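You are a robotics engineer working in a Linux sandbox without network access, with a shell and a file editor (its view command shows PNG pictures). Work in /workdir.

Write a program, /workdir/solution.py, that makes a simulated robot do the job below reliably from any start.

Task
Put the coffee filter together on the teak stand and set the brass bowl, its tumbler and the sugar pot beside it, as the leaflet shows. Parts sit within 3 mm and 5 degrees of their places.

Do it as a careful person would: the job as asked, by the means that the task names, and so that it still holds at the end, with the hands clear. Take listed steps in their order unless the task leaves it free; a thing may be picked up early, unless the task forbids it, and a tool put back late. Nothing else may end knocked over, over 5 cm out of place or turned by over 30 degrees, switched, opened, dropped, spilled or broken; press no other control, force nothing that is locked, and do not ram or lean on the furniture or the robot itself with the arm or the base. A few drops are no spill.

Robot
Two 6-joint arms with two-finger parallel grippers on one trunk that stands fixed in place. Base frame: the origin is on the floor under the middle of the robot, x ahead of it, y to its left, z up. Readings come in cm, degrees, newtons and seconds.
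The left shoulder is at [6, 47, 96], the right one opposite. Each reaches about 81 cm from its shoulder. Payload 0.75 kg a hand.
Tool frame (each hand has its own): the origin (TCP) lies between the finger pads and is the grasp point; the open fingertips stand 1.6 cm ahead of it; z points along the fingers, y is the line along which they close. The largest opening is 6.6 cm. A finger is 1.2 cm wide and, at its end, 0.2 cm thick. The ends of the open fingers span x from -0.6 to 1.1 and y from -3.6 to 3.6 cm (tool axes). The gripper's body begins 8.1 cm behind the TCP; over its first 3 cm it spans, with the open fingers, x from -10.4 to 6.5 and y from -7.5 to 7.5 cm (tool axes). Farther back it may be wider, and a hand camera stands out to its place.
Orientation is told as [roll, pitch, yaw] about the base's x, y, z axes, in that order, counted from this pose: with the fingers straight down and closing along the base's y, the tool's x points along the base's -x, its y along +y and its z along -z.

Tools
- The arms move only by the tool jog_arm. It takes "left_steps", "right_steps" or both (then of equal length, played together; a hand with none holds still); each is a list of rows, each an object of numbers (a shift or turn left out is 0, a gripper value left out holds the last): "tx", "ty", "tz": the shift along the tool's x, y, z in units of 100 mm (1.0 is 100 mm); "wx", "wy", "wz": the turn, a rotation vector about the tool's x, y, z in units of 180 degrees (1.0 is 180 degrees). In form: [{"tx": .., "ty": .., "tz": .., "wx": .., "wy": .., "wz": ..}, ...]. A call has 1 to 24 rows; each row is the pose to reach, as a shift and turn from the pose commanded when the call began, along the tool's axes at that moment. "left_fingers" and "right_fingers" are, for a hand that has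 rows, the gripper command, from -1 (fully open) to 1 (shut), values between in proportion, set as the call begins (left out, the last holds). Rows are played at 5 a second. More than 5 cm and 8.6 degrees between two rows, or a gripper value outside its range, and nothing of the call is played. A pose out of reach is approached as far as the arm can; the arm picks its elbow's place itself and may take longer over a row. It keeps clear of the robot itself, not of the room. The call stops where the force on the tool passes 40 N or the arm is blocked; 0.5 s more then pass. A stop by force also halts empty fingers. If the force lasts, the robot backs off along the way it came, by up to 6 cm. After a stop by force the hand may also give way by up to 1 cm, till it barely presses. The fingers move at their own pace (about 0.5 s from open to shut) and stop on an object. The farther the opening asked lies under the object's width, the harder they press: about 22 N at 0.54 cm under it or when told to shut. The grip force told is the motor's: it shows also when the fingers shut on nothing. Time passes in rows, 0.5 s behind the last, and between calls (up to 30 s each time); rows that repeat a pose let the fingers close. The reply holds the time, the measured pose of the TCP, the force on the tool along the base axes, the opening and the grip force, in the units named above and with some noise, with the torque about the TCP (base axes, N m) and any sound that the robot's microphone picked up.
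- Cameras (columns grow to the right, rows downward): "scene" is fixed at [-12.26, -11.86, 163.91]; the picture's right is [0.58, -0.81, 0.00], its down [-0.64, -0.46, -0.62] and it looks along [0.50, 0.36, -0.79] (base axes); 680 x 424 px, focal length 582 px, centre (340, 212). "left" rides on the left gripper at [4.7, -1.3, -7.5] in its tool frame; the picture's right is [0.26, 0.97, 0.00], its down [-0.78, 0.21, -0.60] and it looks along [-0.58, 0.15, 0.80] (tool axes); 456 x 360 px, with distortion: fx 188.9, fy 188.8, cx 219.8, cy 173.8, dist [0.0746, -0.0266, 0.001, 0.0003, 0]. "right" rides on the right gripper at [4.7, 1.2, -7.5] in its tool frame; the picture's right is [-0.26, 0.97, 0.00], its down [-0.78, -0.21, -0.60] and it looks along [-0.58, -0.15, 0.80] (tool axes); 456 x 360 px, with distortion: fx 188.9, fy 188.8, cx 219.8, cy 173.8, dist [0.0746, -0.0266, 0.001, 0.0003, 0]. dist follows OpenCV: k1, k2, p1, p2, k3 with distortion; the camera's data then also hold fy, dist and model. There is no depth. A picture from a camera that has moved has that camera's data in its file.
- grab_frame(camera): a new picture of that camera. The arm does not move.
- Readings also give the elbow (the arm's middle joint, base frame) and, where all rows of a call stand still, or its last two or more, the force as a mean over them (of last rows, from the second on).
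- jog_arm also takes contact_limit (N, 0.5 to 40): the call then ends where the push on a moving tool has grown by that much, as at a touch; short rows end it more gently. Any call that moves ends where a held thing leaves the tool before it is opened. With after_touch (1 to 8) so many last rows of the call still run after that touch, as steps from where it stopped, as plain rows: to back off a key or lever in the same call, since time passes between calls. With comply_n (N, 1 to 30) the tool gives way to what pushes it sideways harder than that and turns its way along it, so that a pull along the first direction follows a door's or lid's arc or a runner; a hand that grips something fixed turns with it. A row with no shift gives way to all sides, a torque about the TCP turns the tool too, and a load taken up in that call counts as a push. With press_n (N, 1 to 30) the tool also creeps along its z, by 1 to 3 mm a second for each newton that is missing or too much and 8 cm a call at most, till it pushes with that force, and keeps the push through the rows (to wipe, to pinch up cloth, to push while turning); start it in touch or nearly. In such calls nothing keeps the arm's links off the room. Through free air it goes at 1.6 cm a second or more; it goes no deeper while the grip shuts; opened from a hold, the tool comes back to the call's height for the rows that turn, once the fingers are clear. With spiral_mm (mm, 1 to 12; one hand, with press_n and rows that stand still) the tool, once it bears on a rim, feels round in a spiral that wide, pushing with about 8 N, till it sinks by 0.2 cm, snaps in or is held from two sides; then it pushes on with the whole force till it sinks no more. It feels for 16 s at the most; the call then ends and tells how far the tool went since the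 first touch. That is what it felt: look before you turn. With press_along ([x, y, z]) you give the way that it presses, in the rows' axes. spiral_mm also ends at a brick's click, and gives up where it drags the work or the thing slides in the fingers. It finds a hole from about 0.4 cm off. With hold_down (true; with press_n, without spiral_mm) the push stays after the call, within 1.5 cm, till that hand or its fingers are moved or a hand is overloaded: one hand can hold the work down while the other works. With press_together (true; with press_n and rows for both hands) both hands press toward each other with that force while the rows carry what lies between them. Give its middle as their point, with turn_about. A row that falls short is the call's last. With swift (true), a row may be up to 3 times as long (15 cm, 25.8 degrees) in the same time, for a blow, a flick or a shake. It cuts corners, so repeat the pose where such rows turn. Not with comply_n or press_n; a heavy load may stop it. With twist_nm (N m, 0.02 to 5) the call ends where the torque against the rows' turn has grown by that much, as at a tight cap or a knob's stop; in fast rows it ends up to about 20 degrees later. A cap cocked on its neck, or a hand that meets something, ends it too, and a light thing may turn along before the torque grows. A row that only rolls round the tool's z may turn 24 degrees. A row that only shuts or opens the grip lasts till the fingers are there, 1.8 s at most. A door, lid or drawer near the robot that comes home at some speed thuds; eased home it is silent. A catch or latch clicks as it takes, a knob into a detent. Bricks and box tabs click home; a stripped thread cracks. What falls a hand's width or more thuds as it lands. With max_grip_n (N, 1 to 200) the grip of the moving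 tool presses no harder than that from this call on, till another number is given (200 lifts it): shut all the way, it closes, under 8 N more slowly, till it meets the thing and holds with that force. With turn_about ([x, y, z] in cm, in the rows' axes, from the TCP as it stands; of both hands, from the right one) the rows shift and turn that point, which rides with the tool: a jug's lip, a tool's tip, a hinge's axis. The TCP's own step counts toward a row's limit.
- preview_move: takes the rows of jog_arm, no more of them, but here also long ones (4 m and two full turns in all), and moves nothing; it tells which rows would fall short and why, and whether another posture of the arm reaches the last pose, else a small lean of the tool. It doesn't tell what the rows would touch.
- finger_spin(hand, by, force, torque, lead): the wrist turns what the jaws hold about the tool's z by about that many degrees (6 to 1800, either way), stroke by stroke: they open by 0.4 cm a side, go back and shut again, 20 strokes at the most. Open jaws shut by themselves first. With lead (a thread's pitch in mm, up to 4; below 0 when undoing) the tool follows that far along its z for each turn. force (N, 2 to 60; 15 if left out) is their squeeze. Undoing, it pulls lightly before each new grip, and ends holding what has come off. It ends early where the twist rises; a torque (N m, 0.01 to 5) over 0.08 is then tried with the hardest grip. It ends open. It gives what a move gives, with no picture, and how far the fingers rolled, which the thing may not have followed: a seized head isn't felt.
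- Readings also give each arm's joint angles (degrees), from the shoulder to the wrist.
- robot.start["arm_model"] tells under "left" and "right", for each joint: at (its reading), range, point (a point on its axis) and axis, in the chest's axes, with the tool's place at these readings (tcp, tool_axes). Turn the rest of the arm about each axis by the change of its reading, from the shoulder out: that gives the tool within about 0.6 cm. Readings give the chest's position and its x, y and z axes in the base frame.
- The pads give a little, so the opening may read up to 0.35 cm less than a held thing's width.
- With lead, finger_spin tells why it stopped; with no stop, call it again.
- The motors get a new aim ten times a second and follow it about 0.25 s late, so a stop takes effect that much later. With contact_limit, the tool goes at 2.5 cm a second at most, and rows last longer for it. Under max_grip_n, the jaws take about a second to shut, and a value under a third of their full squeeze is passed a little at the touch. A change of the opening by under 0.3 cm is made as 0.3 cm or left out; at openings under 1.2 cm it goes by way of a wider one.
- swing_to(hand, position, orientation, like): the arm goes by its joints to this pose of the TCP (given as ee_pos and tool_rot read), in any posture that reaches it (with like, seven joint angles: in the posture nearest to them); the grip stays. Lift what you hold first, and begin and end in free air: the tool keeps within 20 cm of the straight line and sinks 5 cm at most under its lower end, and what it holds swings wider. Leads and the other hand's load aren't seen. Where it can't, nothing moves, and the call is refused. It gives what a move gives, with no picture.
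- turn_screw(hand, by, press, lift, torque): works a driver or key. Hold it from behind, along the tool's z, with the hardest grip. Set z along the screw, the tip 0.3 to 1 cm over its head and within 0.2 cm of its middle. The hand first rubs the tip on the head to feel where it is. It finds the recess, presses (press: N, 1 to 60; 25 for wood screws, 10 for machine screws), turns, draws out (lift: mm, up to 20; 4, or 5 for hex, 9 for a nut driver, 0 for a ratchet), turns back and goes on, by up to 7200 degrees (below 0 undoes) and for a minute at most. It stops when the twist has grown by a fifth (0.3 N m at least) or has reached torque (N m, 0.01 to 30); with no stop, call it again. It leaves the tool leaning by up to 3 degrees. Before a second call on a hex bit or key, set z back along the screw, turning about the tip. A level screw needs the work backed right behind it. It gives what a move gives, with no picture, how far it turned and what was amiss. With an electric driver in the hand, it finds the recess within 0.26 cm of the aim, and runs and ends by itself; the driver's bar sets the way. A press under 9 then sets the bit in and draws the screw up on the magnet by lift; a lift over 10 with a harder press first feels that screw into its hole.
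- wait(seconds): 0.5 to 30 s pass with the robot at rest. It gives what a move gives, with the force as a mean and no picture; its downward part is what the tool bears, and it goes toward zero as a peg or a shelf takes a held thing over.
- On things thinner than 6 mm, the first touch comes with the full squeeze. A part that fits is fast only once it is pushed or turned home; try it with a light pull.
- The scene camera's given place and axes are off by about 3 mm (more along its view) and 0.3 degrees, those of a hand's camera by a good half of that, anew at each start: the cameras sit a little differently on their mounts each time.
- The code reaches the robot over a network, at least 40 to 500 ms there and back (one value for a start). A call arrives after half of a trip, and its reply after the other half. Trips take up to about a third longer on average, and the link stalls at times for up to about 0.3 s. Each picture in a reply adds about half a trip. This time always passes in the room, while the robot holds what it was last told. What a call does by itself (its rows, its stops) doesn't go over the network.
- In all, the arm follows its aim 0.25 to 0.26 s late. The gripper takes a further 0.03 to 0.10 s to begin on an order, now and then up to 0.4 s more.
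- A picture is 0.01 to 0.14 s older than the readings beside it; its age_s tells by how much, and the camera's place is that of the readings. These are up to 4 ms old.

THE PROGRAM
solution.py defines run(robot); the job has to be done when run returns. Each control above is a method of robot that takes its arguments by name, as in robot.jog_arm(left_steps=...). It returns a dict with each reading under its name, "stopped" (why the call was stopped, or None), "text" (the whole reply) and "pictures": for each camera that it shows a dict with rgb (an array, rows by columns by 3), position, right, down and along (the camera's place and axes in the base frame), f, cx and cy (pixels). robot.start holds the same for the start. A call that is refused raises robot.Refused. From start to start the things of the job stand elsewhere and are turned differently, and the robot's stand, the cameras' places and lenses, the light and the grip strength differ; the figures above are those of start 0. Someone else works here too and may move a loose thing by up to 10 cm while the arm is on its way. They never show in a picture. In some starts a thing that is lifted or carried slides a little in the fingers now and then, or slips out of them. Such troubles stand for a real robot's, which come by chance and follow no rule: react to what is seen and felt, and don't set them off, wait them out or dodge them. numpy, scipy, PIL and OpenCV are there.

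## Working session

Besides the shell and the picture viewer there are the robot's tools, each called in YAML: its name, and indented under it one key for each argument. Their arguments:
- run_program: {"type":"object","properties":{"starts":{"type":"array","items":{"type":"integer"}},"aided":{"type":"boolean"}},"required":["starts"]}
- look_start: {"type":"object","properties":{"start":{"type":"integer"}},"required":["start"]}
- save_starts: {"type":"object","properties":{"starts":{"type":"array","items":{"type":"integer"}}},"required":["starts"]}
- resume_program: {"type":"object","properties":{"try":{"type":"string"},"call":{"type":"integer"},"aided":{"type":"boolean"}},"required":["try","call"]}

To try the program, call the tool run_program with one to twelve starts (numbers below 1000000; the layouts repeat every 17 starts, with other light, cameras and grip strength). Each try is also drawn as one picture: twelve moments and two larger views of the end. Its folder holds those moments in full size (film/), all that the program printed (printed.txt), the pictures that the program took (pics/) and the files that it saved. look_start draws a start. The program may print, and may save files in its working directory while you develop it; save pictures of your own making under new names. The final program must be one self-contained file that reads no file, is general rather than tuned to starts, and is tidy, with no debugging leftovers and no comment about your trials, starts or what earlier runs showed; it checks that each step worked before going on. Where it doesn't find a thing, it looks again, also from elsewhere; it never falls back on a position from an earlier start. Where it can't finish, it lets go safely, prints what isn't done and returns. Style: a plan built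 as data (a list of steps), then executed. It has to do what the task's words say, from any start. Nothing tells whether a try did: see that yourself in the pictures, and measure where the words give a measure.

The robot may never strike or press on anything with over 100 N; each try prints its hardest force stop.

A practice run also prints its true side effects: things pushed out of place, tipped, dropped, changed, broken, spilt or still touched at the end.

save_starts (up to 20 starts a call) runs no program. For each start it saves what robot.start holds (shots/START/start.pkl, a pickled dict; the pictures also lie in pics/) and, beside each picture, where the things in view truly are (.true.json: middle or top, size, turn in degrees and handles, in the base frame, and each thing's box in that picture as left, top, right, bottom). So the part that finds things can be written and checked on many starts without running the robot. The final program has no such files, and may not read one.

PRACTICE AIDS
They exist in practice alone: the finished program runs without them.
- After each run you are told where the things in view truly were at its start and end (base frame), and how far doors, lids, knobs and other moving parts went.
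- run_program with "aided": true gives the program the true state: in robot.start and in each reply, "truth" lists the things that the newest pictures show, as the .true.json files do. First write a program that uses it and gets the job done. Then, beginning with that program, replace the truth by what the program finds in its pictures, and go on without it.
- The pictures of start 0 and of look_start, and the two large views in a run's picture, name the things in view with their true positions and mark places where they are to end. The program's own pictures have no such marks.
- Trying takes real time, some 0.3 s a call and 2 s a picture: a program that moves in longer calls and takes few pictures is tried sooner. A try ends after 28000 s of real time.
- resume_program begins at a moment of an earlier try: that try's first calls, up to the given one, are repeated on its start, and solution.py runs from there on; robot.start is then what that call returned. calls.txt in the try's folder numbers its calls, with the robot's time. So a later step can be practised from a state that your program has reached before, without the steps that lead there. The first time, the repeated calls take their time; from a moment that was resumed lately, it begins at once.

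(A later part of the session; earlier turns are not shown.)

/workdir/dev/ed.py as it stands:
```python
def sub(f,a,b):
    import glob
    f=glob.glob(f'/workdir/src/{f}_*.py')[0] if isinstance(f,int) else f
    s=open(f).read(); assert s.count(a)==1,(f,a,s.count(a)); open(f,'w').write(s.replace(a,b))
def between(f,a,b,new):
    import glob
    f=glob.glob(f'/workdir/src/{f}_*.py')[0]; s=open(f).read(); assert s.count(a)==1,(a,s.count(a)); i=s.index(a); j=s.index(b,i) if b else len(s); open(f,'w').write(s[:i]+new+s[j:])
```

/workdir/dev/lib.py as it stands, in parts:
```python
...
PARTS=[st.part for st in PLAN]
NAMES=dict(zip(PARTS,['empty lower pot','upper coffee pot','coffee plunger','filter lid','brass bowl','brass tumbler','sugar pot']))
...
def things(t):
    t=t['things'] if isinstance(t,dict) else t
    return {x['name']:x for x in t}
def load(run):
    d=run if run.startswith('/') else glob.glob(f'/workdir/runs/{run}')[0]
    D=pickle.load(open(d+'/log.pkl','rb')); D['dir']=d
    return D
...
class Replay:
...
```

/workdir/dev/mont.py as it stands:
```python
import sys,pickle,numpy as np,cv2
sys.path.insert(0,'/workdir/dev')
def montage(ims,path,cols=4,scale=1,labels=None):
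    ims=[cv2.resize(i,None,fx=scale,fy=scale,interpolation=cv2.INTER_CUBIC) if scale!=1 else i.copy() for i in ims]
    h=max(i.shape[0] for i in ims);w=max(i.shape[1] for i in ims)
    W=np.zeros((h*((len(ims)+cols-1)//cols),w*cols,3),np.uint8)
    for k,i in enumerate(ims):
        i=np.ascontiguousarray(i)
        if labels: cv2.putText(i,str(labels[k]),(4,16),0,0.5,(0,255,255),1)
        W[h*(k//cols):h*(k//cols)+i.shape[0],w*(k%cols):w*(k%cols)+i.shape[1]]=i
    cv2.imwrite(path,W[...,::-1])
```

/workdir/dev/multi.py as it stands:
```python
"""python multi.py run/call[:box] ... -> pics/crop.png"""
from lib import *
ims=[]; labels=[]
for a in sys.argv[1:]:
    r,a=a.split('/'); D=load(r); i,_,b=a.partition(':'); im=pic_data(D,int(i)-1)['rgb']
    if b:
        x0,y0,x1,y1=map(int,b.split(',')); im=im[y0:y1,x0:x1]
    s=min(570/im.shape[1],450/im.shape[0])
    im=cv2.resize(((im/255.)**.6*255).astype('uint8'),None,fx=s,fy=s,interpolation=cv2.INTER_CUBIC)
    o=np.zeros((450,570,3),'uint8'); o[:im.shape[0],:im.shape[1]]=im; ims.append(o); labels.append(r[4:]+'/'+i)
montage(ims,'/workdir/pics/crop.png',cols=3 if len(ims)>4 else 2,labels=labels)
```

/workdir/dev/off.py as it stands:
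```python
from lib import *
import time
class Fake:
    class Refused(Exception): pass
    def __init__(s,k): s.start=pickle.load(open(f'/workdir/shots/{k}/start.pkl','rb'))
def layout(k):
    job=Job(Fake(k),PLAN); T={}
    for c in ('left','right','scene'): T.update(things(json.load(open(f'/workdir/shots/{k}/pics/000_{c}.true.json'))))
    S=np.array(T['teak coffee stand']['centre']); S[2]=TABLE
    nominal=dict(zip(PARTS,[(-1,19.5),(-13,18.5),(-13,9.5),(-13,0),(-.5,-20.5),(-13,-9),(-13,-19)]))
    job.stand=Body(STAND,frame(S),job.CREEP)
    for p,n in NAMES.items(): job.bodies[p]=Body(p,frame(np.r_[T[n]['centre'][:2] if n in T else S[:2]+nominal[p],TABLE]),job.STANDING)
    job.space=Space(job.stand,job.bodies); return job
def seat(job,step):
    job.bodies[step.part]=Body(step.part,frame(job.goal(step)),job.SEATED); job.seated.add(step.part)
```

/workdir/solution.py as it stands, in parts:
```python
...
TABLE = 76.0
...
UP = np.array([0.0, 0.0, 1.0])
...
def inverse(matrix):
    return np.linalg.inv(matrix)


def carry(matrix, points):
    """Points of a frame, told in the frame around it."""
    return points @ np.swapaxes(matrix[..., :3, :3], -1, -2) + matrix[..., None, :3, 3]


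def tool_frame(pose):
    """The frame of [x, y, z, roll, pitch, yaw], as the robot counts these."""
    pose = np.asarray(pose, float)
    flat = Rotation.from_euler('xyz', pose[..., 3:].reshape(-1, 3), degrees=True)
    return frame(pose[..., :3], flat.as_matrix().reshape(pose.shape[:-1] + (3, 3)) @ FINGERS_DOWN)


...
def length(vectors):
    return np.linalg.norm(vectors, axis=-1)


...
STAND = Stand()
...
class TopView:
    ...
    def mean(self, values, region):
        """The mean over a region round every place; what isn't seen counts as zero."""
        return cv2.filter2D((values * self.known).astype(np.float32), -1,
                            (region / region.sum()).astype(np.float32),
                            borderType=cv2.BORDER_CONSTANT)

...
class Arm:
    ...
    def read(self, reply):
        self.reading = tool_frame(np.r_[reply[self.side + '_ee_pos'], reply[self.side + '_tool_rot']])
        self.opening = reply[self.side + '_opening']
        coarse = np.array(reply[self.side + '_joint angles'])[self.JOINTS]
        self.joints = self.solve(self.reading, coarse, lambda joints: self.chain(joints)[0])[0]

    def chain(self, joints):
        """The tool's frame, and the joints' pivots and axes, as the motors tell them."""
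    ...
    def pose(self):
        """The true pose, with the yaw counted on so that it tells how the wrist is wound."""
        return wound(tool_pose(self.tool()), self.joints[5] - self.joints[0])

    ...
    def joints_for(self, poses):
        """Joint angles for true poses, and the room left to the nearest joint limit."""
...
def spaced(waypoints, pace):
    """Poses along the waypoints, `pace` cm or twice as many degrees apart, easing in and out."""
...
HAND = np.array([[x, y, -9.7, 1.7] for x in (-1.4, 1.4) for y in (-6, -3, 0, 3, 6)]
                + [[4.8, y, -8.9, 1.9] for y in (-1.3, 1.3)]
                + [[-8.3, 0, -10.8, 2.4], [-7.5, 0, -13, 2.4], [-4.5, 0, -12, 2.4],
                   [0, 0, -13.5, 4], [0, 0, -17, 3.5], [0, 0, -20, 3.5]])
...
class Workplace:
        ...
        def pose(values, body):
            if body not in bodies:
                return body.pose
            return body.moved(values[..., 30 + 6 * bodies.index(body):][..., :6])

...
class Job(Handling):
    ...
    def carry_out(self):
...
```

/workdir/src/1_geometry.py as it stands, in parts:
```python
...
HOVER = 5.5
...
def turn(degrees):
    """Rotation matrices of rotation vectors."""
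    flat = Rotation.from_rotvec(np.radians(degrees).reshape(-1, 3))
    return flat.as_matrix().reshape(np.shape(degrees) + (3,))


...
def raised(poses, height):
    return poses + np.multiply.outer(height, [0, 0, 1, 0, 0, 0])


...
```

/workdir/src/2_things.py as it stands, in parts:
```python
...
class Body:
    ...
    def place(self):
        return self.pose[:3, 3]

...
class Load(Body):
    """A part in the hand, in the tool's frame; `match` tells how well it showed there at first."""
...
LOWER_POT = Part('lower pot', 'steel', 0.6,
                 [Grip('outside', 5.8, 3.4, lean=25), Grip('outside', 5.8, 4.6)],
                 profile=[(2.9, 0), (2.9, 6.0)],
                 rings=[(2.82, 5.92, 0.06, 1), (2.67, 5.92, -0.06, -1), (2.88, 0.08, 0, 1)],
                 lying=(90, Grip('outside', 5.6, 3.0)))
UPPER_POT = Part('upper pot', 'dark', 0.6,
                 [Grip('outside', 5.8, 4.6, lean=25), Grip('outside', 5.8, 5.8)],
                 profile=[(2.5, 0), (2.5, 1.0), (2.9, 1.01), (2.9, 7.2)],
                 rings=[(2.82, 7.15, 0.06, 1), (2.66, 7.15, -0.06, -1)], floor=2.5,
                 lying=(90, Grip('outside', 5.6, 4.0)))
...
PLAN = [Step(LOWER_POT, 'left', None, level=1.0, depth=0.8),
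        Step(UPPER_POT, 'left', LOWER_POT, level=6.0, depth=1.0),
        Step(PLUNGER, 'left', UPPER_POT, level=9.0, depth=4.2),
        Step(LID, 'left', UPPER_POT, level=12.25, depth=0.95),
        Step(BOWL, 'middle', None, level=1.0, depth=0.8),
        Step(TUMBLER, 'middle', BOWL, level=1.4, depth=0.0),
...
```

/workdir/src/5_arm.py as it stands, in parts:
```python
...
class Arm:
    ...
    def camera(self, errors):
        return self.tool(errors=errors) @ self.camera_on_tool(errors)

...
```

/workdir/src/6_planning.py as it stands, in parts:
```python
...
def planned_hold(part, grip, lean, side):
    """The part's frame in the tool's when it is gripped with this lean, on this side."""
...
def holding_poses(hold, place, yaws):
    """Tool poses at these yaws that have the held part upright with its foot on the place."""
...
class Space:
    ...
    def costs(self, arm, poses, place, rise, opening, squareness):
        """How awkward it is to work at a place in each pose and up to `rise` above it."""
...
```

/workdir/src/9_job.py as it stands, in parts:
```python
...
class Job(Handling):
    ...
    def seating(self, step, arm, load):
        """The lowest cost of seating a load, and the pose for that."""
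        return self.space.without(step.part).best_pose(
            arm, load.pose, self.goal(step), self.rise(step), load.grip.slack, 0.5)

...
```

```bash
cd /workdir/runs; grep -v "slide?" 023_start200/notes.txt | sed -n '20,42p' | cut -c1-150;  grep -B6 -A8 SETBACK 023_start206/notes.txt | cut -c1-150; grep -h "grasp [lu]" 023*/notes.txt
```

```text
79 load upper 0.72/144 teak  0.65/89 lower 0.74/49 [50.35 27.4  83.29] 0.44 [ 1.8  -0.    4.43] 5.67
82 load upper 0.73/144 teak  0.66/100 lower 0.42/50 [50.37 27.3  81.91] 0.11 [1.8  0.   4.43] 5.67
82 seat 0.04 [0. 0. 0.]
82    off [ 0.01 -0.14 -0.09] 0.11
85 sight upper pot teak  0.64/141 upper 0.80/144 [50.5  27.29 81.83] 0.89 0.14
85    off [ 0.09 -0.05 -0.17] 0.89
85 grasp plunger 0.51 left 3.4 [ 37.14  28.    79.96   0.   -15.     0.  ]
87 sight plunger teak  0.71/97 plung 0.80/82 [37.24 27.77 76.01] 0.0 0.33
89 sight plunger teak  0.67/102 plung 0.79/81 [37.27 27.75 76.01] 0.0 0.04
94 at grasp 0.1
95 SETBACK the fingers did not close on the plunger
111 survey 4 []
111 grasp plunger 0.51 left 3.4 [ 40.14  28.33  79.96   0.   -15.     0.  ]
113 sight plunger teak  0.75/95 plung 0.77/82 [40.23 28.2  76.  ] 0.0 0.27
115 sight plunger teak  0.74/78 plung 0.74/82 [40.24 28.2  75.99] 0.0 0.01
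118 at grasp 0.08
121 load plung 0.71/68 teak  0.66/34 [40.53 28.19 78.14] 1.43 [ 1.12 -0.    3.78] 1.22
130 load plung 0.73/69 teak  0.71/36 upper 0.75/70 [50.31 27.45 92.33] 0.6 [ 1.2  -0.02  3.7 ] 1.22
132 load plung 0.63/69 teak  0.74/42 upper 0.80/58 [50.26 27.31 89.71] 0.69 [ 1.2  -0.03  3.68] 1.22
141 load plung 0.68/30 teak  0.74/68 upper 0.59/55 [50.37 27.33 85.03] 0.55 [ 1.18 -0.    3.7 ] 1.22
141 seat 0.05 [0. 0. 0.]
141    off [ 0.06 -0.02  0.03] 0.55
144 sight plunger teak  0.73/71 plung 0.65/46 [50.35 27.32 85.05] 0.65 0.03
52    off [ 0.02  0.03 -0.04] 0.13
52 grasp upper pot 1.11 left 4.6 [ 40.53  36.16  80.72   0.   -25.    40.  ]
54 sight upper pot teak  0.75/43 upper 0.74/144 [40.58 36.   76.  ] 0.0 0.25
56 sight upper pot teak  0.76/46 upper 0.70/144 [40.59 35.99 76.  ] 0.0 0.01
61 at grasp 0.1
64 load upper 0.64/144 teak  0.69/39 [40.47 36.11 77.91] 0.2 [2.21 0.03 4.25] 5.7
66 SETBACK the left arm was stopped: stopped in row 6 (left hand): the held thing left the tool; the commanded pose is now the measured one
70 inspect upper pot True -0.10033414
72 review teak  0.81/254 lower 0.83/144
87 survey 4 []
87   fallen? [38.67 38.   76.  ] 0.81 t1 h119 | 0.81 t1 h123 | 0.81 t1 h114 | 0.81 t1 h116
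87 grasp upper pot 3.51 left 5.8 [ 39.23  37.89  81.9   -0.67 -34.79  50.38]
90 sight upper pot teak  0.00/0 upper 0.70/144 [38.94 37.55 75.88] 0.15 0.21
92 sight upper pot teak  0.00/0 upper 0.65/144 [38.95 37.53 75.9 ] 0.33 0.03
96 at grasp 0.06
17 grasp lower pot 3.28 left 4.6 [ 48.82  38.19  80.74   0.   -30.    50.  ]
53 grasp upper pot 0.74 left 4.6 [ 39.2   36.17  80.7   -0.   -20.    40.  ]
144 grasp lid 0.41 left 2.2 [ 36.32  16.67  79.33   0.   -15.     0.  ]
17 grasp lower pot 1.23 left 3.4 [ 43.53  19.5   79.52   0.   -25.    40.  ]
63 grasp upper pot 1.1 left 4.6 [ 33.19  19.5   80.72   0.   -25.    40.  ]
81 grasp upper pot 1.78 left 4.6 [ 39.19  20.16  80.72   0.   -25.    40.  ]
157 grasp lid 0.44 left 2.2 [ 32.65   3.33  79.33   0.   -15.     0.  ]
17 grasp lower pot 2.86 left 3.4 [ 43.86  22.83  79.52   0.   -25.    40.  ]
53 grasp upper pot 3.07 left 5.8 [ 30.49  22.85  81.94   0.   -30.    50.  ]
124 grasp lid 0.39 left 2.2 [ 31.65   2.33  79.33   0.   -15.     0.  ]
17 grasp lower pot 3.59 left 4.6 [ 53.79  22.88  80.74   0.   -30.    60.  ]
54 grasp upper pot 0.92 left 4.6 [ 43.53  21.17  80.7   -0.   -20.    40.  ]
121 grasp lid 0.43 left 2.2 [ 39.65   3.33  79.33   0.   -15.     0.  ]
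17 grasp lower pot 2.88 left 3.4 [ 50.19  38.5   79.52   0.   -25.    40.  ]
53 grasp upper pot 0.62 left 4.6 [ 38.21  35.84  80.67   0.   -15.    40.  ]
122 grasp lid 0.58 left 2.2 [ 39.66  18.01  79.33  -0.   -15.   -40.  ]
17 grasp lower pot 2.94 left 3.4 [ 50.86  37.16  79.52   0.   -25.    40.  ]
49 grasp upper pot 1.59 left 4.6 [ 37.53  36.5   80.72   0.   -25.    40.  ]
118 grasp lid 0.51 left 2.2 [ 38.32  17.    79.33   0.   -15.   -20.  ]
17 grasp lower pot 3.57 left 4.6 [ 48.86  36.83  80.72   0.   -25.    40.  ]
52 grasp upper pot 1.11 left 4.6 [ 40.53  36.16  80.72   0.   -25.    40.  ]
87 grasp upper pot 3.51 left 5.8 [ 39.23  37.89  81.9   -0.67 -34.79  50.38]
160 grasp lid 0.38 left 2.2 [ 33.99  17.67  79.33   0.   -15.     0.  ]
17 grasp lower pot 2.62 left 3.4 [ 50.19  36.83  79.52   0.   -25.    40.  ]
53 grasp upper pot 1.41 left 4.6 [ 39.19  36.16  80.72   0.   -25.    40.  ]
123 grasp lid 0.44 left 2.2 [ 38.99  18.34  79.33   0.   -15.   -20.  ]
17 grasp lower pot 1.27 left 3.4 [ 46.19  22.83  79.52   0.   -25.    40.  ]
45 grasp upper pot 2.85 left 4.6 [ 31.19  23.83  80.72   0.   -25.    40.  ]
117 grasp lid 0.39 left 2.2 [ 33.99   1.67  79.33   0.   -15.     0.  ]
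17 grasp lower pot 2.33 left 3.4 [ 49.86  37.16  79.52   0.   -25.    40.  ]
54 grasp upper pot 1.72 left 4.6 [ 38.86  36.83  80.72   0.   -25.    40.  ]
127 grasp lid 0.42 left 2.2 [ 36.65  19.    79.33   0.   -15.     0.  ]
```

```bash
cd /workdir/dev; export OMP_NUM_THREADS=1 OPENBLAS_NUM_THREADS=1; cat p1.py; python - <<'E'
from lib import *
D=load('022_start0'); 
for t in D['start']['truth']:
    if 'leaf' in t['name'] or 'stand' in t['name']: print(t)
for i in (16,17,18,19,20):
    n,kw,r=D['calls'][i-1]; print(i,n,r.get('left_ee_pos'),r.get('left_tool_rot'),[ (t['centre'],t['yaw']) for t in r.get('truth',[]) if 'leaf' in t['name']])
E
```

```text
from off import *
for k in map(int,sys.argv[1:]):
    job=layout(k); out=[]; t=time.time()
    for step in PLAN:
        p=step.part; g=job.space.best_grasp(job.arms,p,partial(job.seating,step)); arm=g.arm
        job.grasp=g; pose=job.grasp_pose(2); arm.joints=arm.joints_for(pose)[0]; arm.held=g.load; del job.bodies[p]
        c,goal=job.seating(step,arm,g.load); w=job.space.route(arm,raised(goal,job.rise(step)),g.load.grip.width)
        foot=(tool_frame(w[0])@g.load.pose)[2,3]-TABLE
        out.append(f'{g.cost:4.1f}{arm.side[0]}{pose[4]:4.0f}{pose[5]:4.0f} r{g.load.shape.grips.index(g.load.grip)} h{foot:4.1f}'); arm.held=None; seat(job,step)
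    print(f'{k:2}','|'.join(out),f'{time.time()-t:.0f}s')
{'name': 'leaflet', 'centre': [44.4, 63.5, 89.3], 'size': [42.0, 19.3, 26.5], 'yaw': -90.0, 'tilt': 0, 'foot_top_z': [76.0, 102.5]}
{'name': 'teak coffee stand', 'centre': [50.5, 17.3, 76.9], 'size': [28.0, 10.0, 1.8], 'yaw': -90.0, 'tilt': 0, 'foot_top_z': [76.0, 77.8]}
16 jog_arm [41.61, 14.63, 103.05] [2.5, -2.8, -23.8] []
17 grab_frame None None []
18 jog_arm [50.1, 37.5, 85.77] [2.0, -27.3, 33.7] [([44.5, 63.8, 89.3], -90.0)]
19 jog_arm [50.01, 37.48, 85.66] [2.0, -27.1, 33.7] [([44.5, 63.8, 89.3], -90.0)]
20 grab_frame None None [([44.5, 63.8, 89.3], -90.0)]
```

```bash
cd /workdir/dev; export OMP_NUM_THREADS=1 OPENBLAS_NUM_THREADS=1; python multi.py 023_start200/19 023_start200/21 023_start208/47 023_start204/19
```

```text
Traceback (most recent call last):
  File "/workdir/dev/multi.py", line 5, in <module>
    r,a=a.split('/'); D=load(r); i,_,b=a.partition(':'); im=pic_data(D,int(i)-1)['rgb']
                                                            ~~~~~~~~^^^^^^^^^^^^
  File "/workdir/dev/lib.py", line 30, in pic_data
    name,kw,r=D['calls'][i]; c=kw['camera']; p=dict(r['pictures'][c]); k=sum(x[0]=='grab_frame' for x in D['calls'][:i]); p['rgb']=cv2.imread(sorted(glob.glob(D['dir']+'/pics/*.png'),key=lambda f:int(f.split('/')[-1].split('_')[0]))[3+k])[...,::-1].copy(); return p
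                               ~~^^^^^^^^^^
KeyError: 'camera'
```

View /workdir/pics/crop.png

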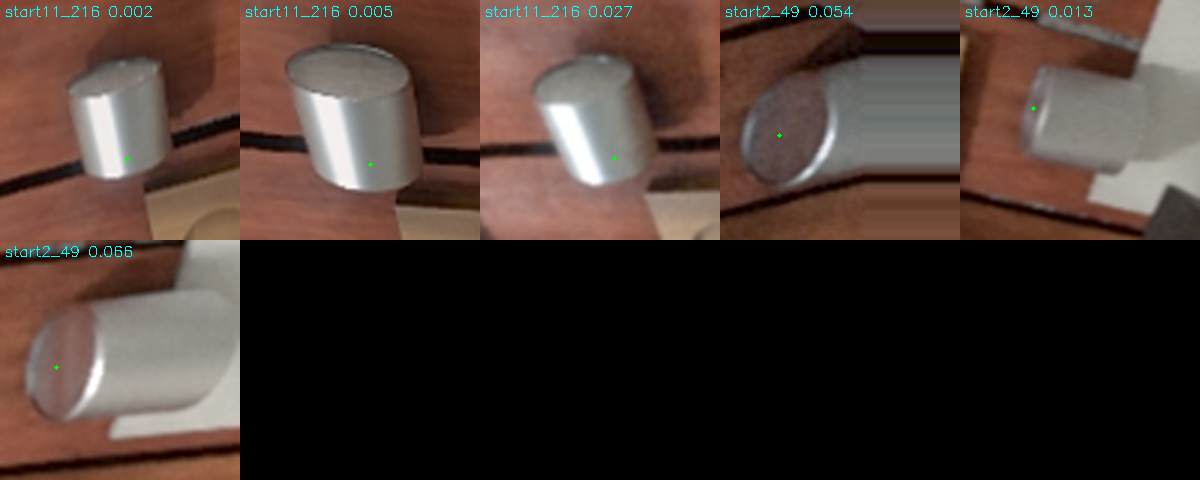

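```bash
cd /workdir/dev; export OMP_NUM_THREADS=1 OPENBLAS_NUM_THREADS=1; cat > lf.py <<'E'
"""python lf.py RUN...: replays, tells the hand's farthest reach toward the leaflet per move"""
import sys
from lib import *
for run in sys.argv[1:]:
    R=Replay(run); ns={'__name__':'x'}; exec(open(R.D['dir']+'/solution.py').read().split('import pickle as _pk')[0],ns)
    ns['note']=lambda *a:None; ns['print']=lambda *a:None
    job=ns['Job'](R,ns['PLAN']); A=ns['Arm']; mv=A.move; rec=[]
    def move(self,*w,**k):
        if job.stand is not None and self.side=='left':
            poses=spaced([self.pose(),*w],2); T=tool_frame(poses); j,_=self.joints_for(poses); piv=self.chain(j)[1]
            fore=np.moveaxis(np.linspace(piv[...,4,:],piv[...,2,:],7)[1:],0,-2)
            c=np.concatenate([carry(T,HAND[:,:3]),fore],-2); r=np.r_[HAND[:,3],np.full(6,3.)]
            L=carry(inverse(job.stand.pose),c); x,y,z=np.moveaxis(L,-1,0)
            d=np.minimum(np.minimum(y-25.25,x+15.8),26.5-z)+r
            i,b=np.unravel_index(d.argmax(),d.shape); rec.append((d.max(),R.i+1,b,L[i,b],poses[i,3:]))
        if R.i>110: raise End
        return mv(self,*w,**k)
    A.move=move
    try: job.carry_out()
    except End: pass
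    rec.sort(key=lambda r:-r[0]); print(run,*[f'\n   {d:.1f} call {i} ball {b} at {p} rot {np.round(q)}' for d,i,b,p,q in rec[:1]+[r for r in rec if r[1]>45][:1]+[r for r in rec if r[1]<17][:1]])
E
(python lf.py 023_start200 023_start204 023_start208 022_start0 023_start203 > /tmp/a.txt &
python lf.py 023_start201 023_start202 023_start205 023_start206 023_start207 023_start209 > /tmp/b.txt; wait); cat /tmp/a.txt /tmp/b.txt
```

```text
023_start200 
   -1.2 call 18 ball 12 at [-0.35 21.64 29.13] rot [  0. -30.  50.] 
   -2.0 call 54 ball 12 at [-8.08 20.86 25.18] rot [ -0. -20.  40.] 
   -9.8 call 16 ball 4 at [-2.91 13.9  38.01] rot [ 1.  6. -6.]
023_start204 
   0.2 call 18 ball 4 at [-7.25 23.76 27.65] rot [  0. -25.  40.] 
   -1.2 call 54 ball 12 at [-9.31 21.62 24.75] rot [  0. -15.  40.] 
   -9.3 call 16 ball 12 at [ 7.   13.97 38.2 ] rot [-2. 13.  3.]
023_start208 
   -0.0 call 46 ball 12 at [-13.07  22.8   24.01] rot [  0. -25.  40.] 
   -0.0 call 46 ball 12 at [-13.07  22.8   24.01] rot [  0. -25.  40.] 
   -10.1 call 16 ball 9 at [-7.6  13.65 38.32] rot [ 1.  1. -8.]
022_start0 
   0.1 call 18 ball 4 at [-6.51 23.69 27.64] rot [  0. -25.  40.] 
   -9.4 call 16 ball 12 at [ 6.81 13.49 38.31] rot [-2. 13.  2.]
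023_start203 
   -0.8 call 18 ball 12 at [-0.4  22.08 28.97] rot [  0. -30.  60.] 
   -1.4 call 55 ball 12 at [-8.48 21.49 25.18] rot [ -0. -20.  40.] 
   -10.2 call 16 ball 11 at [-14.93  13.65  38.62] rot [ 4. -2. -1.]
023_start201 
   -1.3 call 95 ball 4 at [-11.24  22.23  16.12] rot [ -0. -25.  41.] 
   -1.3 call 95 ball 4 at [-11.24  22.23  16.12] rot [ -0. -25.  41.] 
   -10.3 call 14 ball 12 at [ 5.15 13.25 39.19] rot [ 0. 10.  0.]
023_start202 
   -0.4 call 23 ball 4 at [-6.52 23.18 17.9 ] rot [  0. -25.  40.] 
   -1.7 call 54 ball 12 at [-13.15  21.2   24.94] rot [  0. -30.  50.] 
   -10.3 call 14 ball 12 at [ 5.17 13.16 39.19] rot [ 0. 10.  0.]
023_start205 
   -0.9 call 18 ball 4 at [-5.99 22.63 27.65] rot [  0. -25.  40.] 
   -1.8 call 50 ball 4 at [-19.19  21.73  20.1 ] rot [  0. -25.  39.] 
   -9.9 call 16 ball 4 at [-2.12 14.05 38.14] rot [-2.  7. -7.]
023_start206 
   -1.4 call 18 ball 4 at [-9.26 22.12 28.89] rot [  0. -25.  40.] 
   -1.9 call 88 ball 12 at [-12.58  20.98  30.05] rot [ -1. -35.  50.] 
   -10.3 call 16 ball 4 at [-1.81 13.64 38.47] rot [ 2.  7. -7.]
023_start207 
   -1.2 call 30 ball 4 at [-6.08 22.35 14.83] rot [ -0. -25.  40.] 
   -2.0 call 54 ball 4 at [-17.47  21.57  20.1 ] rot [  0. -25.  40.] 
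   -9.8 call 16 ball 4 at [-1.94 13.8  38.03] rot [ 0.  8. -8.]
023_start209 
   -1.4 call 18 ball 4 at [-7.07 22.16 29.58] rot [  0. -25.  40.] 
   -1.8 call 55 ball 4 at [-18.15  21.8   20.1 ] rot [  0. -25.  40.] 
   -9.8 call 16 ball 12 at [ 6.17 13.9  38.72] rot [-0. 11.  2.]
```

```bash
cd /workdir/dev; export OMP_NUM_THREADS=1 OPENBLAS_NUM_THREADS=1; cat off.py; cat > p3.py <<'E'
from off import *
np.set_printoptions(precision=1)
def reach(job,arm,pose):
    T=tool_frame(raised(pose,np.linspace(0,20,6))); L=carry(inverse(job.stand.pose),carry(T,HAND[:,:3])); x,y,z=np.moveaxis(L,-1,0)
    return (np.minimum(np.minimum(y-25.25,x+15.8),26.5-z)+HAND[:,3]).max()
job=layout(int(sys.argv[1])); arm=job.arms[0]
for part in (LOWER_POT,UPPER_POT):
  body=job.bodies[part]; print(part.name,carry(inverse(job.stand.pose),body.place[None])[0])
  for grip in part.grips:
    for lean in range(-15,-grip.lean-1,-5):
        hold=planned_hold(part,grip,lean,0); yaws=np.arange(20,100,10); poses=holding_poses(hold,body.place,yaws)
        c=job.space.costs(arm,poses,body.place,HOVER,grip.gape,0.1)
        print(grip.height,lean,np.array([reach(job,arm,p)-(body.place[1]-job.stand.place[1]-20) for p in poses]),c, '%.1f'%job.seating(PLAN[PARTS.index(part)],arm,Load(part,grip,hold))[0])
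  seat(job,PLAN[0])
E
python p3.py 0
```

```text
from lib import *
import time
class Fake:
    class Refused(Exception): pass
    def __init__(s,k): s.start=pickle.load(open(f'/workdir/shots/{k}/start.pkl','rb'))
def layout(k):
    job=Job(Fake(k),PLAN); T={}
    for c in ('left','right','scene'): T.update(things(json.load(open(f'/workdir/shots/{k}/pics/000_{c}.true.json'))))
    S=np.array(T['teak coffee stand']['centre']); S[2]=TABLE
    nominal=dict(zip(PARTS,[(-1,19.5),(-13,18.5),(-13,9.5),(-13,0),(-.5,-20.5),(-13,-9),(-13,-19)]))
    job.stand=Body(STAND,frame(S),job.CREEP)
    for p,n in NAMES.items(): job.bodies[p]=Body(p,frame(np.r_[T[n]['centre'][:2] if n in T else S[:2]+nominal[p],TABLE]),job.STANDING)
    job.space=Space(job.stand,job.bodies); return job
def seat(job,step):
    job.bodies[step.part]=Body(step.part,frame(job.goal(step)),job.SEATED); job.seated.add(step.part)
lower pot [-1.1 20.6  0. ]
3.4 -15 [1.8 1.2 0.7 1.4 1.9 2.3 2.6 2.6] [10.   7.5  5.6  8.2 10.7 12.7 14.1 14.6] 0.3
3.4 -20 [ 1.5  0.8 -0.   0.5  0.9  1.3  1.5  1.5] [8.8 6.1 3.6 5.2 6.8 8.1 9.  9.3] 0.3
3.4 -25 [ 1.2  0.4 -0.6 -0.4 -0.1  0.2  0.3  0.4] [8.6 5.2 2.4 2.9 3.8 4.5 5.  5.3] 0.5
4.6 -15 [1.8 1.2 0.7 1.4 1.9 2.3 2.6 2.6] [10.   7.5  5.6  8.2 10.7 12.7 14.1 14.6] 0.3
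4.6 -20 [ 1.5  0.8 -0.   0.5  0.9  1.3  1.5  1.5] [8.8 6.1 3.6 5.2 6.8 8.1 9.  9.3] 0.3
4.6 -25 [ 1.2  0.4 -0.6 -0.4 -0.1  0.2  0.3  0.4] [7.9 4.9 2.4 2.9 3.8 4.5 5.  5.3] 0.5
4.6 -30 [ 0.9 -0.1 -1.1 -1.3 -1.1 -0.9 -0.9 -0.8] [7.5 4.  1.6 1.4 1.8 2.1 2.4 2.5] 0.7
4.6 -35 [ 0.7 -0.4 -1.6 -2.2 -2.1 -2.1 -2.  -2. ] [9.5 5.4 1.5 1.1 1.2 1.2 1.3 1.4] 1.1
4.6 -40 [ 0.4 -0.8 -2.1 -3.1 -3.2 -3.2 -3.2 -3.2] [139.3 134.7   3.6   1.4   1.5   1.5   1.6   1.7] 1.4
upper pot [-13.3  17.9   0. ]
4.6 -15 [1.8 1.2 0.7 1.4 1.9 2.3 2.6 2.6] [1.4 0.5 0.3 0.8 1.8 2.7 3.4 3.7] 0.3
4.6 -20 [ 1.5  0.8 -0.   0.5  0.9  1.3  1.5  1.5] [1.2 0.4 0.4 0.4 0.5 0.9 1.3 1.5] 0.3
4.6 -25 [ 1.2  0.4 -0.6 -0.4 -0.1  0.2  0.3  0.4] [1.  0.6 0.6 0.6 0.7 0.8 0.8 0.9] 0.5
5.8 -15 [1.8 1.2 0.7 1.4 1.9 2.3 2.6 2.6] [1.4 0.5 0.3 0.8 1.8 2.7 3.4 3.7] 0.3
5.8 -20 [ 1.5  0.8 -0.   0.5  0.9  1.3  1.5  1.5] [1.  0.4 0.4 0.4 0.5 0.9 1.3 1.5] 0.3
5.8 -25 [ 1.2  0.4 -0.6 -0.4 -0.1  0.2  0.3  0.4] [0.9 0.6 0.6 0.6 0.7 0.8 0.8 0.9] 0.5
5.8 -30 [ 0.9 -0.1 -1.1 -1.3 -1.1 -0.9 -0.9 -0.8] [0.8 0.8 0.8 0.9 0.9 1.  1.1 1.1] 0.7
5.8 -35 [ 0.3 -0.4 -1.6 -2.2 -2.1 -2.1 -2.  -2. ] [1.  1.  1.1 1.1 1.2 1.2 1.3 1.4] 1.0
5.8 -40 [-0.4 -1.  -2.1 -3.1 -3.2 -3.2 -3.2 -3.2] [1.3 1.4 1.4 1.4 1.5 1.5 1.6 1.7] 1.3
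```

```bash
cd /workdir/dev; export OMP_NUM_THREADS=1 OPENBLAS_NUM_THREADS=1; cat > ac.py <<'E'
"""python ac.py RUN...: measured against true offsets from the nominal places, after release"""
import sys
from lib import *
out=[]
for run in sys.argv[2:]:
    R=Replay(run); ns={'__name__':'x'}; exec(open(R.D['dir']+'/solution.py').read().split('import pickle as _pk')[0],ns)
    ns['note']=lambda *a:None; ns['print']=lambda *a:None
    job=ns['Job'](R,ns['PLAN']); ap=job.approve
    def truth(name):
        for n,k,r in reversed(R.D['calls'][:R.i]):
            for t in r.get('truth') or []:
                if t['name']==name: return t
    def approve(step):
        part,body=step.part,job.bodies[step.part]; k=ns['PLAN'].index(step)
        middle=body.place+part.rings[0][1]*(body.pose[:3,2]-UP)
        y=STAND.recesses[step.recess][0]; m=carry(inverse(job.stand.pose),middle[None])[0]-[0,y,step.level]
        if length(m)<1:
            t=truth(NAMES[PARTS[k]]); s=truth('teak coffee stand'); S=np.array(s['centre'])
            if round(S[1]*10)%10 in (2,3): S[1]=np.floor(S[1])+.25
            out.append((k,*m[:2],*(np.array(t['centre'])-S-[0,y,0])[:2]))
        return ap(step)
    job.approve=approve
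    try: job.carry_out()
    except End: pass
pickle.dump(out,open(sys.argv[1],'wb'))
E
(python ac.py /tmp/a.pkl 021_start1 021_start2 021_start4 019_start109 019_start110 019_start111 019_start11 >/dev/null &
python ac.py /tmp/b.pkl 021_start9 021_start11 021_start13 019_start113 019_start114 019_start115 019_start6 > /dev/null; wait); python - <<'E'
import pickle,numpy as np
np.set_printoptions(precision=2,suppress=True)
a=np.array(pickle.load(open('/tmp/a.pkl','rb'))+pickle.load(open('/tmp/b.pkl','rb')))
for k in range(7):
    b=a[a[:,0]==k]; print(k,len(b),'true',b[:,3:].mean(0),b[:,3:].std(0),'max',np.hypot(*b[:,3:].T).max().round(2),'meas-true',(b[:,1:3]-b[:,3:]).mean(0),(b[:,1:3]-b[:,3:]).std(0),'max meas',np.hypot(*b[:,1:3].T).max().round(2))
E
```

```text
0 14 true [-0.05  0.02] [0.14 0.04] max 0.5 meas-true [ 0.09 -0.07] [0.14 0.02] max meas 0.15
1 14 true [-0.09  0.02] [0.16 0.06] max 0.6 meas-true [ 0.19 -0.07] [0.16 0.03] max meas 0.25
2 17 true [-0.05 -0.02] [0.16 0.09] max 0.51 meas-true [-0.14 -0.07] [0.18 0.1 ] max meas 0.63
3 14 true [-0.09 -0.  ] [0.16 0.08] max 0.61 meas-true [ 0.13 -0.04] [0.15 0.05] max meas 0.17
4 14 true [-0.02  0.01] [0.09 0.07] max 0.18 meas-true [0.03 0.04] [0.05 0.03] max meas 0.14
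5 22 true [-0.01 -0.11] [0.12 0.15] max 0.41 meas-true [0.03 0.02] [0.05 0.06] max meas 0.41
6 14 true [-0.01  0.05] [0.18 0.07] max 0.62 meas-true [ 0.04 -0.02] [0.17 0.04] max meas 0.2
```

```bash
cd /workdir/dev; export OMP_NUM_THREADS=1 OPENBLAS_NUM_THREADS=1; python - <<'E'
from ed import *
sub('ac.py',"out.append((k,*m[:2],*(np.array(t['centre'])-S-[0,y,0])[:2]))",
"""arm=job.working; eye=arm.camera(arm.errors)[:3,3]; ray=eye-middle-part.rings[0][1]*UP; m2=m-ray*m[2]/ray[2]
            tr=turn(-(s['yaw']+90)*UP)@(np.array(t['centre'])-S)-[0,y,0]
            out.append((k,*m[:2],*tr[:2],m[2],*m2[:2],s['yaw']+90,int(run.split('start')[1]),R.i))""")
E
(python ac.py /tmp/a.pkl 021_start1 021_start2 021_start4 019_start109 019_start110 019_start111 019_start11 022_start3 022_start4 >/dev/null &
python ac.py /tmp/b.pkl 021_start9 021_start11 021_start13 019_start113 019_start114 019_start115 019_start6 022_start6 022_start0 > /dev/null; wait); cat > ac2.py <<'E'
import pickle,numpy as np
np.set_printoptions(precision=2,suppress=True,linewidth=200)
a=np.array(pickle.load(open('/tmp/a.pkl','rb'))+pickle.load(open('/tmp/b.pkl','rb')))
print('turned stands',np.unique(a[a[:,8]!=0][:,8:10],axis=0).tolist()); a=a[a[:,8]==0]
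for k in range(7):
    b=a[a[:,0]==k]; print(k,len(b),'true',b[:,3:5].mean(0),b[:,3:5].std(0),'max',np.hypot(*b[:,3:5].T).max().round(2),'| err',(b[:,1:3]-b[:,3:5]).mean(0),(b[:,1:3]-b[:,3:5]).std(0),'z',b[:,5].mean().round(2),b[:,5].std().round(2),'| ray',(b[:,6:8]-b[:,3:5]).mean(0),(b[:,6:8]-b[:,3:5]).std(0))
print(a[(a[:,0]==2)|(a[:,0]==5)])
E
python ac2.py
```

```text
turned stands [[3.0, 4.0], [4.0, 4.0]]
0 14 true [-0.01  0.01] [0.06 0.05] max 0.11 | err [ 0.05 -0.07] [0.03 0.03] z -0.03 0.02 | ray [ 0.   -0.08] [0.04 0.03]
1 14 true [-0.05  0.01] [0.07 0.06] max 0.21 | err [ 0.14 -0.08] [0.05 0.02] z -0.13 0.03 | ray [-0.01 -0.1 ] [0.04 0.03]
2 17 true [-0.02 -0.02] [0.12 0.09] max 0.21 | err [-0.16 -0.08] [0.14 0.09] z 0.24 0.15 | ray [-0.03 -0.07] [0.06 0.05]
3 13 true [-0.05  0.  ] [0.08 0.07] max 0.21 | err [ 0.09 -0.05] [0.03 0.04] z 0.01 0.04 | ray [ 0.1  -0.05] [0.04 0.04]
4 13 true [-0.03  0.02] [0.08 0.06] max 0.18 | err [0.03 0.04] [0.05 0.03] z -0.01 0.03 | ray [0.02 0.02] [0.03 0.04]
5 15 true [ 0.03 -0.03] [0.09 0.07] max 0.21 | err [ 0.02 -0.01] [0.04 0.04] z 0.0 0.02 | ray [ 0.03 -0.01] [0.04 0.04]
6 13 true [-0.05  0.04] [0.07 0.06] max 0.21 | err [ 0.08 -0.02] [0.07 0.04] z -0.0 0.07 | ray [ 0.08 -0.02] [0.04 0.05]
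[[  2.     0.06  -0.22   0.1   -0.15   0.05   0.07  -0.2    0.     1.   163.  ]
 [  5.    -0.09   0.02  -0.1    0.05   0.02  -0.07   0.03   0.     1.   275.  ]
 [  2.    -0.26   0.07   0.     0.05   0.34  -0.07   0.02   0.     2.   144.  ]
 [  5.     0.1   -0.01   0.    -0.05   0.     0.1   -0.01   0.     2.   254.  ]
 [  2.    -0.19  -0.1    0.     0.15   0.21  -0.09  -0.04   0.   109.    92.  ]
 [  5.     0.17   0.03   0.2    0.05   0.03   0.19   0.02   0.   109.   194.  ]
 [  2.    -0.13  -0.11  -0.1   -0.15   0.16  -0.04  -0.13   0.   110.   107.  ]
 [  5.     0.04  -0.16   0.    -0.15   0.03   0.06  -0.15   0.   110.   242.  ]
 [  2.    -0.04  -0.32   0.2   -0.05   0.3    0.09  -0.21   0.   111.    95.  ]
 [  5.     0.1   -0.19   0.1   -0.15  -0.     0.1   -0.2    0.   111.   202.  ]
 [  5.     0.09  -0.27   0.1   -0.15   0.02   0.11  -0.26   0.   111.   208.  ]
 [  5.     0.14   0.06   0.1    0.05  -0.     0.14   0.06   0.   111.   234.  ]
 [  2.     0.06  -0.04   0.1    0.05   0.12   0.13  -0.06   0.    11.   101.  ]
 [  5.     0.02   0.08   0.     0.05  -0.02  -0.     0.08   0.    11.   263.  ]
 [  2.    -0.49  -0.06  -0.1    0.05   0.5   -0.22  -0.01   0.     9.   132.  ]
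 [  2.    -0.6   -0.17  -0.2   -0.05   0.53  -0.28  -0.11   0.     9.   160.  ]
 [  2.    -0.51  -0.16  -0.2   -0.05   0.44  -0.28  -0.11   0.     9.   166.  ]
 [  2.    -0.37  -0.14  -0.2   -0.05   0.24  -0.22  -0.12   0.     9.   191.  ]
 [  5.     0.02   0.08   0.     0.05   0.     0.02   0.08   0.     9.   316.  ]
 [  2.    -0.05   0.06   0.1    0.05   0.24   0.09   0.02   0.    11.   121.  ]
 [  5.     0.18   0.04   0.1    0.05  -0.03   0.16   0.04   0.    11.   239.  ]
 [  2.    -0.08  -0.05  -0.1    0.05   0.11  -0.03  -0.06   0.    13.   113.  ]
 [  5.    -0.01  -0.06   0.    -0.05   0.02   0.01  -0.05   0.    13.   225.  ]
 [  2.    -0.15   0.02   0.1    0.05   0.31   0.03  -0.03   0.   113.    90.  ]
 [  5.     0.12   0.01   0.1   -0.05  -0.04   0.08   0.01   0.   113.   206.  ]
 [  2.    -0.2   -0.3   -0.1   -0.15   0.21  -0.1   -0.23   0.   114.    95.  ]
 [  5.     0.    -0.06  -0.1   -0.05   0.03   0.02  -0.06   0.   114.   205.  ]
 [  2.    -0.17   0.06   0.1    0.05   0.3   -0.     0.01   0.   115.    95.  ]
 [  5.    -0.08  -0.06  -0.1   -0.05  -0.01  -0.09  -0.06   0.   115.   209.  ]
 [  2.     0.05  -0.16   0.    -0.15   0.02   0.06  -0.16   0.     6.   101.  ]
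 [  5.    -0.06  -0.06   0.    -0.05   0.02  -0.05  -0.06   0.     6.   212.  ]
 [  2.     0.04  -0.15   0.    -0.05   0.     0.04  -0.15   0.     6.   152.  ]]
```

```bash
cd /workdir/dev; export OMP_NUM_THREADS=1 OPENBLAS_NUM_THREADS=1; cat k1.py; python rp.py 023_start208 -o 145:130,60,330,220 150:130,60,330,220 153:130,30,330,190 265:130,30,330,190
```

```text
from lib import *
import copy,io,contextlib
V=[[(0.45,3.75,0.2,0)],[(0.45,3.75,0.2,0),(0.56,3.95,0,1)],[(0.45,3.75,0.2,0),(0.5,3.95,0,0)],[(0.45,3.75,0.22,0)],[(0.5,3.75,0.17,0)],[(0.4,3.7,0.26,0)],[(0.5,3.7,0.16,0)],[(0.35,3.65,0.3,0)]]
rows={}
for run in sys.argv[1:]:
    R=Replay(run); ns={'__name__':'x'}; exec(open(R.D['dir']+'/solution.py').read().split('import pickle as _pk')[0],ns); ns['note']=lambda *a:0
    W=ns['Workplace']; _m=W.measure; P=ns['PLUNGER']
    def measure(self,arm,picture,parts=()):
        held=arm.held is not None and arm.held.shape is P
        if P in parts or held:
            T=things(R.D['calls'][R.i-1][2]['truth']); t=T.get('coffee plunger'); s=T.get('teak coffee stand')
            bodies=[b for b in (arm.held,self.stand,*self.bodies.values()) if b]; keep=[b.pose for b in bodies]; e,c=arm.errors,arm.covariance; old=P.rings[1:]; out=[]
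            for v in V:
                P.rings[1:]=v; f=_m(self,arm,picture,parts)
                pose=arm.tool()@arm.held.pose if held else self.bodies[P].pose
                out.append((f[P].match,pose[2,3]+1.975-t['centre'][2],tilt_of(pose)))
                for b,p in zip(bodies,keep): b.pose=p
                arm.errors,arm.covariance=e,c
            P.rings[1:]=old
            rows.setdefault(('held' if held else 'free','pot' if t['centre'][2]>84 else 'table'),[]).append(out)
        if ns['LID'] in parts: raise End('ok')
        return _m(self,arm,picture,parts)
    W.measure=measure
    try:
        with contextlib.redirect_stdout(io.StringIO()): ns['run'](R)
    except End as e: pass
for k,v in rows.items():
    v=np.array(v); print(k,len(v))
    for i,x in enumerate(V): print('  ',x,'match %.2f min %.2f dz %.2f sd %.2f tilt %.1f'%(v[:,i,0].mean(),v[:,i,0].min(),v[:,i,1].mean(),v[:,i,1].std(),v[:,i,2].mean()))
done
```

View /workdir/pics/rp.png

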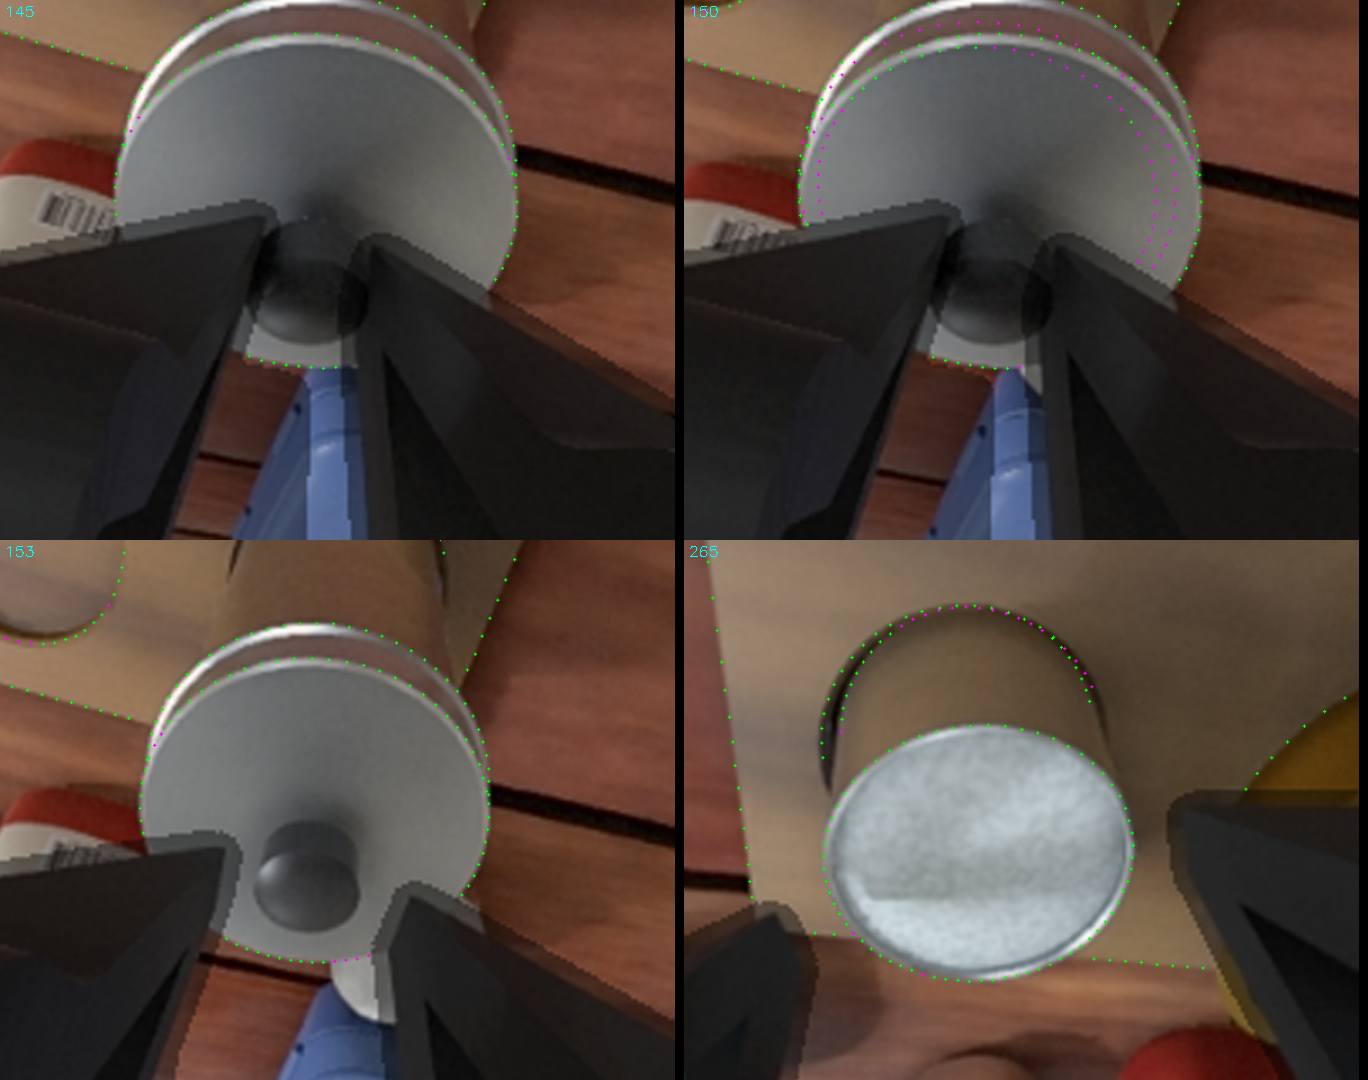

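```bash
cd /workdir/dev; export OMP_NUM_THREADS=1 OPENBLAS_NUM_THREADS=1; cat > k2.py <<'E'
"""ring calibration of lid, sugar pot, upper pot: errors of table sights and seated sights for variants (dz, dr)"""
from lib import *
V=[(0,0),(.06,-.015),(.12,-.03),(.12,0),(0,-.03)]
rows={}
for run in sys.argv[2:]:
    R=Replay(run); ns={'__name__':'x'}; exec(open(R.D['dir']+'/solution.py').read().split('import pickle as _pk')[0],ns); ns['note']=ns['print']=lambda *a:0
    W=ns['Workplace']; _m=W.measure; PP=[s.part for s in ns['PLAN']]
    def measure(self,arm,picture,parts=()):
        if arm.held is None and len(parts)==1 and PP.index(parts[0]) in (1,3,6) and self.bodies[parts[0]].shape is parts[0] and parts[0] not in self.seated:
            P=parts[0]; k=PP.index(P); T=things(R.D['calls'][R.i-1][2]['truth']); t=T.get(NAMES[PARTS[k]]); s=T.get('teak coffee stand')
            if t and s and s['yaw']==-90 and t['tilt']==0:
              bodies=[b for b in (self.stand,*self.bodies.values()) if b]; keep=[b.pose for b in bodies]; e,c=arm.errors,arm.covariance; old=list(P.rings); out=[]
              for dz,dr in V:
                P.rings[:]=[(r+dr,z+dz,b,g) for r,z,b,g in old]; f=_m(self,arm,picture,parts)
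                level=0 if t['centre'][2]-P.height/2<76.3 else PLAN[k].level
                rim=carry(self.bodies[P].pose,P.rings[0][1]*UP[None])[0]; ray=picture.pose[:3,3]-rim; d=rim[2]-P.rings[0][1]-TABLE-level
                m=carry(inverse(self.stand.pose),(rim-ray*d/ray[2])[None])[0]-np.subtract(t['centre'],s['centre'])
                out.append((f[P].match,m[0],m[1],d,f[ns['STAND']].count))
                for b,p in zip(bodies,keep): b.pose=p
                arm.errors,arm.covariance=e,c
              P.rings[:]=old
              if out[0][-1]>80: rows.setdefault((k,level>0),[]).append(out)
        return _m(self,arm,picture,parts)
    W.measure=measure
    try: ns['run'](R)
    except End as e: pass
pickle.dump((V,rows),open(sys.argv[1],'wb'))
E
(python k2.py /tmp/a.pkl 021_start1 021_start2 019_start109 019_start110 019_start111 019_start11 022_start3 >/dev/null &
python k2.py /tmp/b.pkl 021_start9 021_start11 021_start13 019_start113 019_start114 019_start115 019_start6 > /dev/null; wait); python - <<'E'
import pickle,numpy as np
np.set_printoptions(precision=2,suppress=True,linewidth=200)
V,a=pickle.load(open('/tmp/a.pkl','rb')); _,b=pickle.load(open('/tmp/b.pkl','rb'))
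for k in sorted({*a,*b}):
    v=np.array(a.get(k,[])+b.get(k,[])); print(k,len(v))
    for i,x in enumerate(V): print('   ',x,'match,x,y,z',v[:,i,:4].mean(0),v[:,i,1:4].std(0))
E
```

```text
(1, True) 11
    (0, 0) match,x,y,z [ 0.79 -0.02 -0.04 -0.13] [0.03 0.02 0.02]
    (0.06, -0.015) match,x,y,z [ 0.79 -0.09 -0.05 -0.14] [0.03 0.02 0.03]
    (0.12, -0.03) match,x,y,z [ 0.79 -0.16 -0.06 -0.16] [0.04 0.02 0.03]
    (0.12, 0) match,x,y,z [ 0.79 -0.16 -0.06 -0.24] [0.04 0.02 0.02]
    (0, -0.03) match,x,y,z [ 0.79 -0.02 -0.04 -0.04] [0.03 0.02 0.03]
(3, False) 26
    (0, 0) match,x,y,z [ 0.77  0.07 -0.02  0.01] [0.07 0.06 0.01]
    (0.06, -0.015) match,x,y,z [ 0.77  0.03 -0.03  0.01] [0.07 0.06 0.01]
    (0.12, -0.03) match,x,y,z [ 0.77 -0.   -0.03  0.  ] [0.07 0.06 0.01]
    (0.12, 0) match,x,y,z [ 0.77 -0.03 -0.02 -0.02] [0.07 0.06 0.01]
    (0, -0.03) match,x,y,z [ 0.77  0.09 -0.03  0.03] [0.07 0.06 0.01]
(3, True) 11
    (0, 0) match,x,y,z [ 0.72  0.11 -0.    0.02] [0.04 0.04 0.04]
    (0.06, -0.015) match,x,y,z [0.72 0.07 0.   0.  ] [0.04 0.04 0.04]
    (0.12, -0.03) match,x,y,z [ 0.72  0.03  0.   -0.01] [0.04 0.05 0.04]
    (0.12, 0) match,x,y,z [ 0.72  0.03  0.   -0.1 ] [0.04 0.05 0.04]
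    (0, -0.03) match,x,y,z [ 0.72  0.11 -0.    0.11] [0.04 0.04 0.04]
(6, False) 4
    (0, 0) match,x,y,z [0.75 0.05 0.03 0.01] [0.06 0.02 0.  ]
    (0.06, -0.015) match,x,y,z [0.75 0.01 0.02 0.01] [0.06 0.02 0.  ]
    (0.12, -0.03) match,x,y,z [ 0.75 -0.03  0.01  0.01] [0.06 0.02 0.  ]
    (0.12, 0) match,x,y,z [ 0.75 -0.06  0.   -0.01] [0.06 0.03 0.  ]
    (0, -0.03) match,x,y,z [0.75 0.08 0.04 0.02] [0.06 0.02 0.  ]
(6, True) 13
    (0, 0) match,x,y,z [ 0.65  0.08  0.03 -0.  ] [0.04 0.05 0.07]
    (0.06, -0.015) match,x,y,z [ 0.65  0.03  0.01 -0.02] [0.04 0.05 0.07]
    (0.12, -0.03) match,x,y,z [ 0.64 -0.02 -0.01 -0.03] [0.04 0.05 0.07]
    (0.12, 0) match,x,y,z [ 0.65 -0.02 -0.01 -0.12] [0.04 0.05 0.07]
    (0, -0.03) match,x,y,z [0.65 0.08 0.03 0.08] [0.04 0.05 0.07]
```

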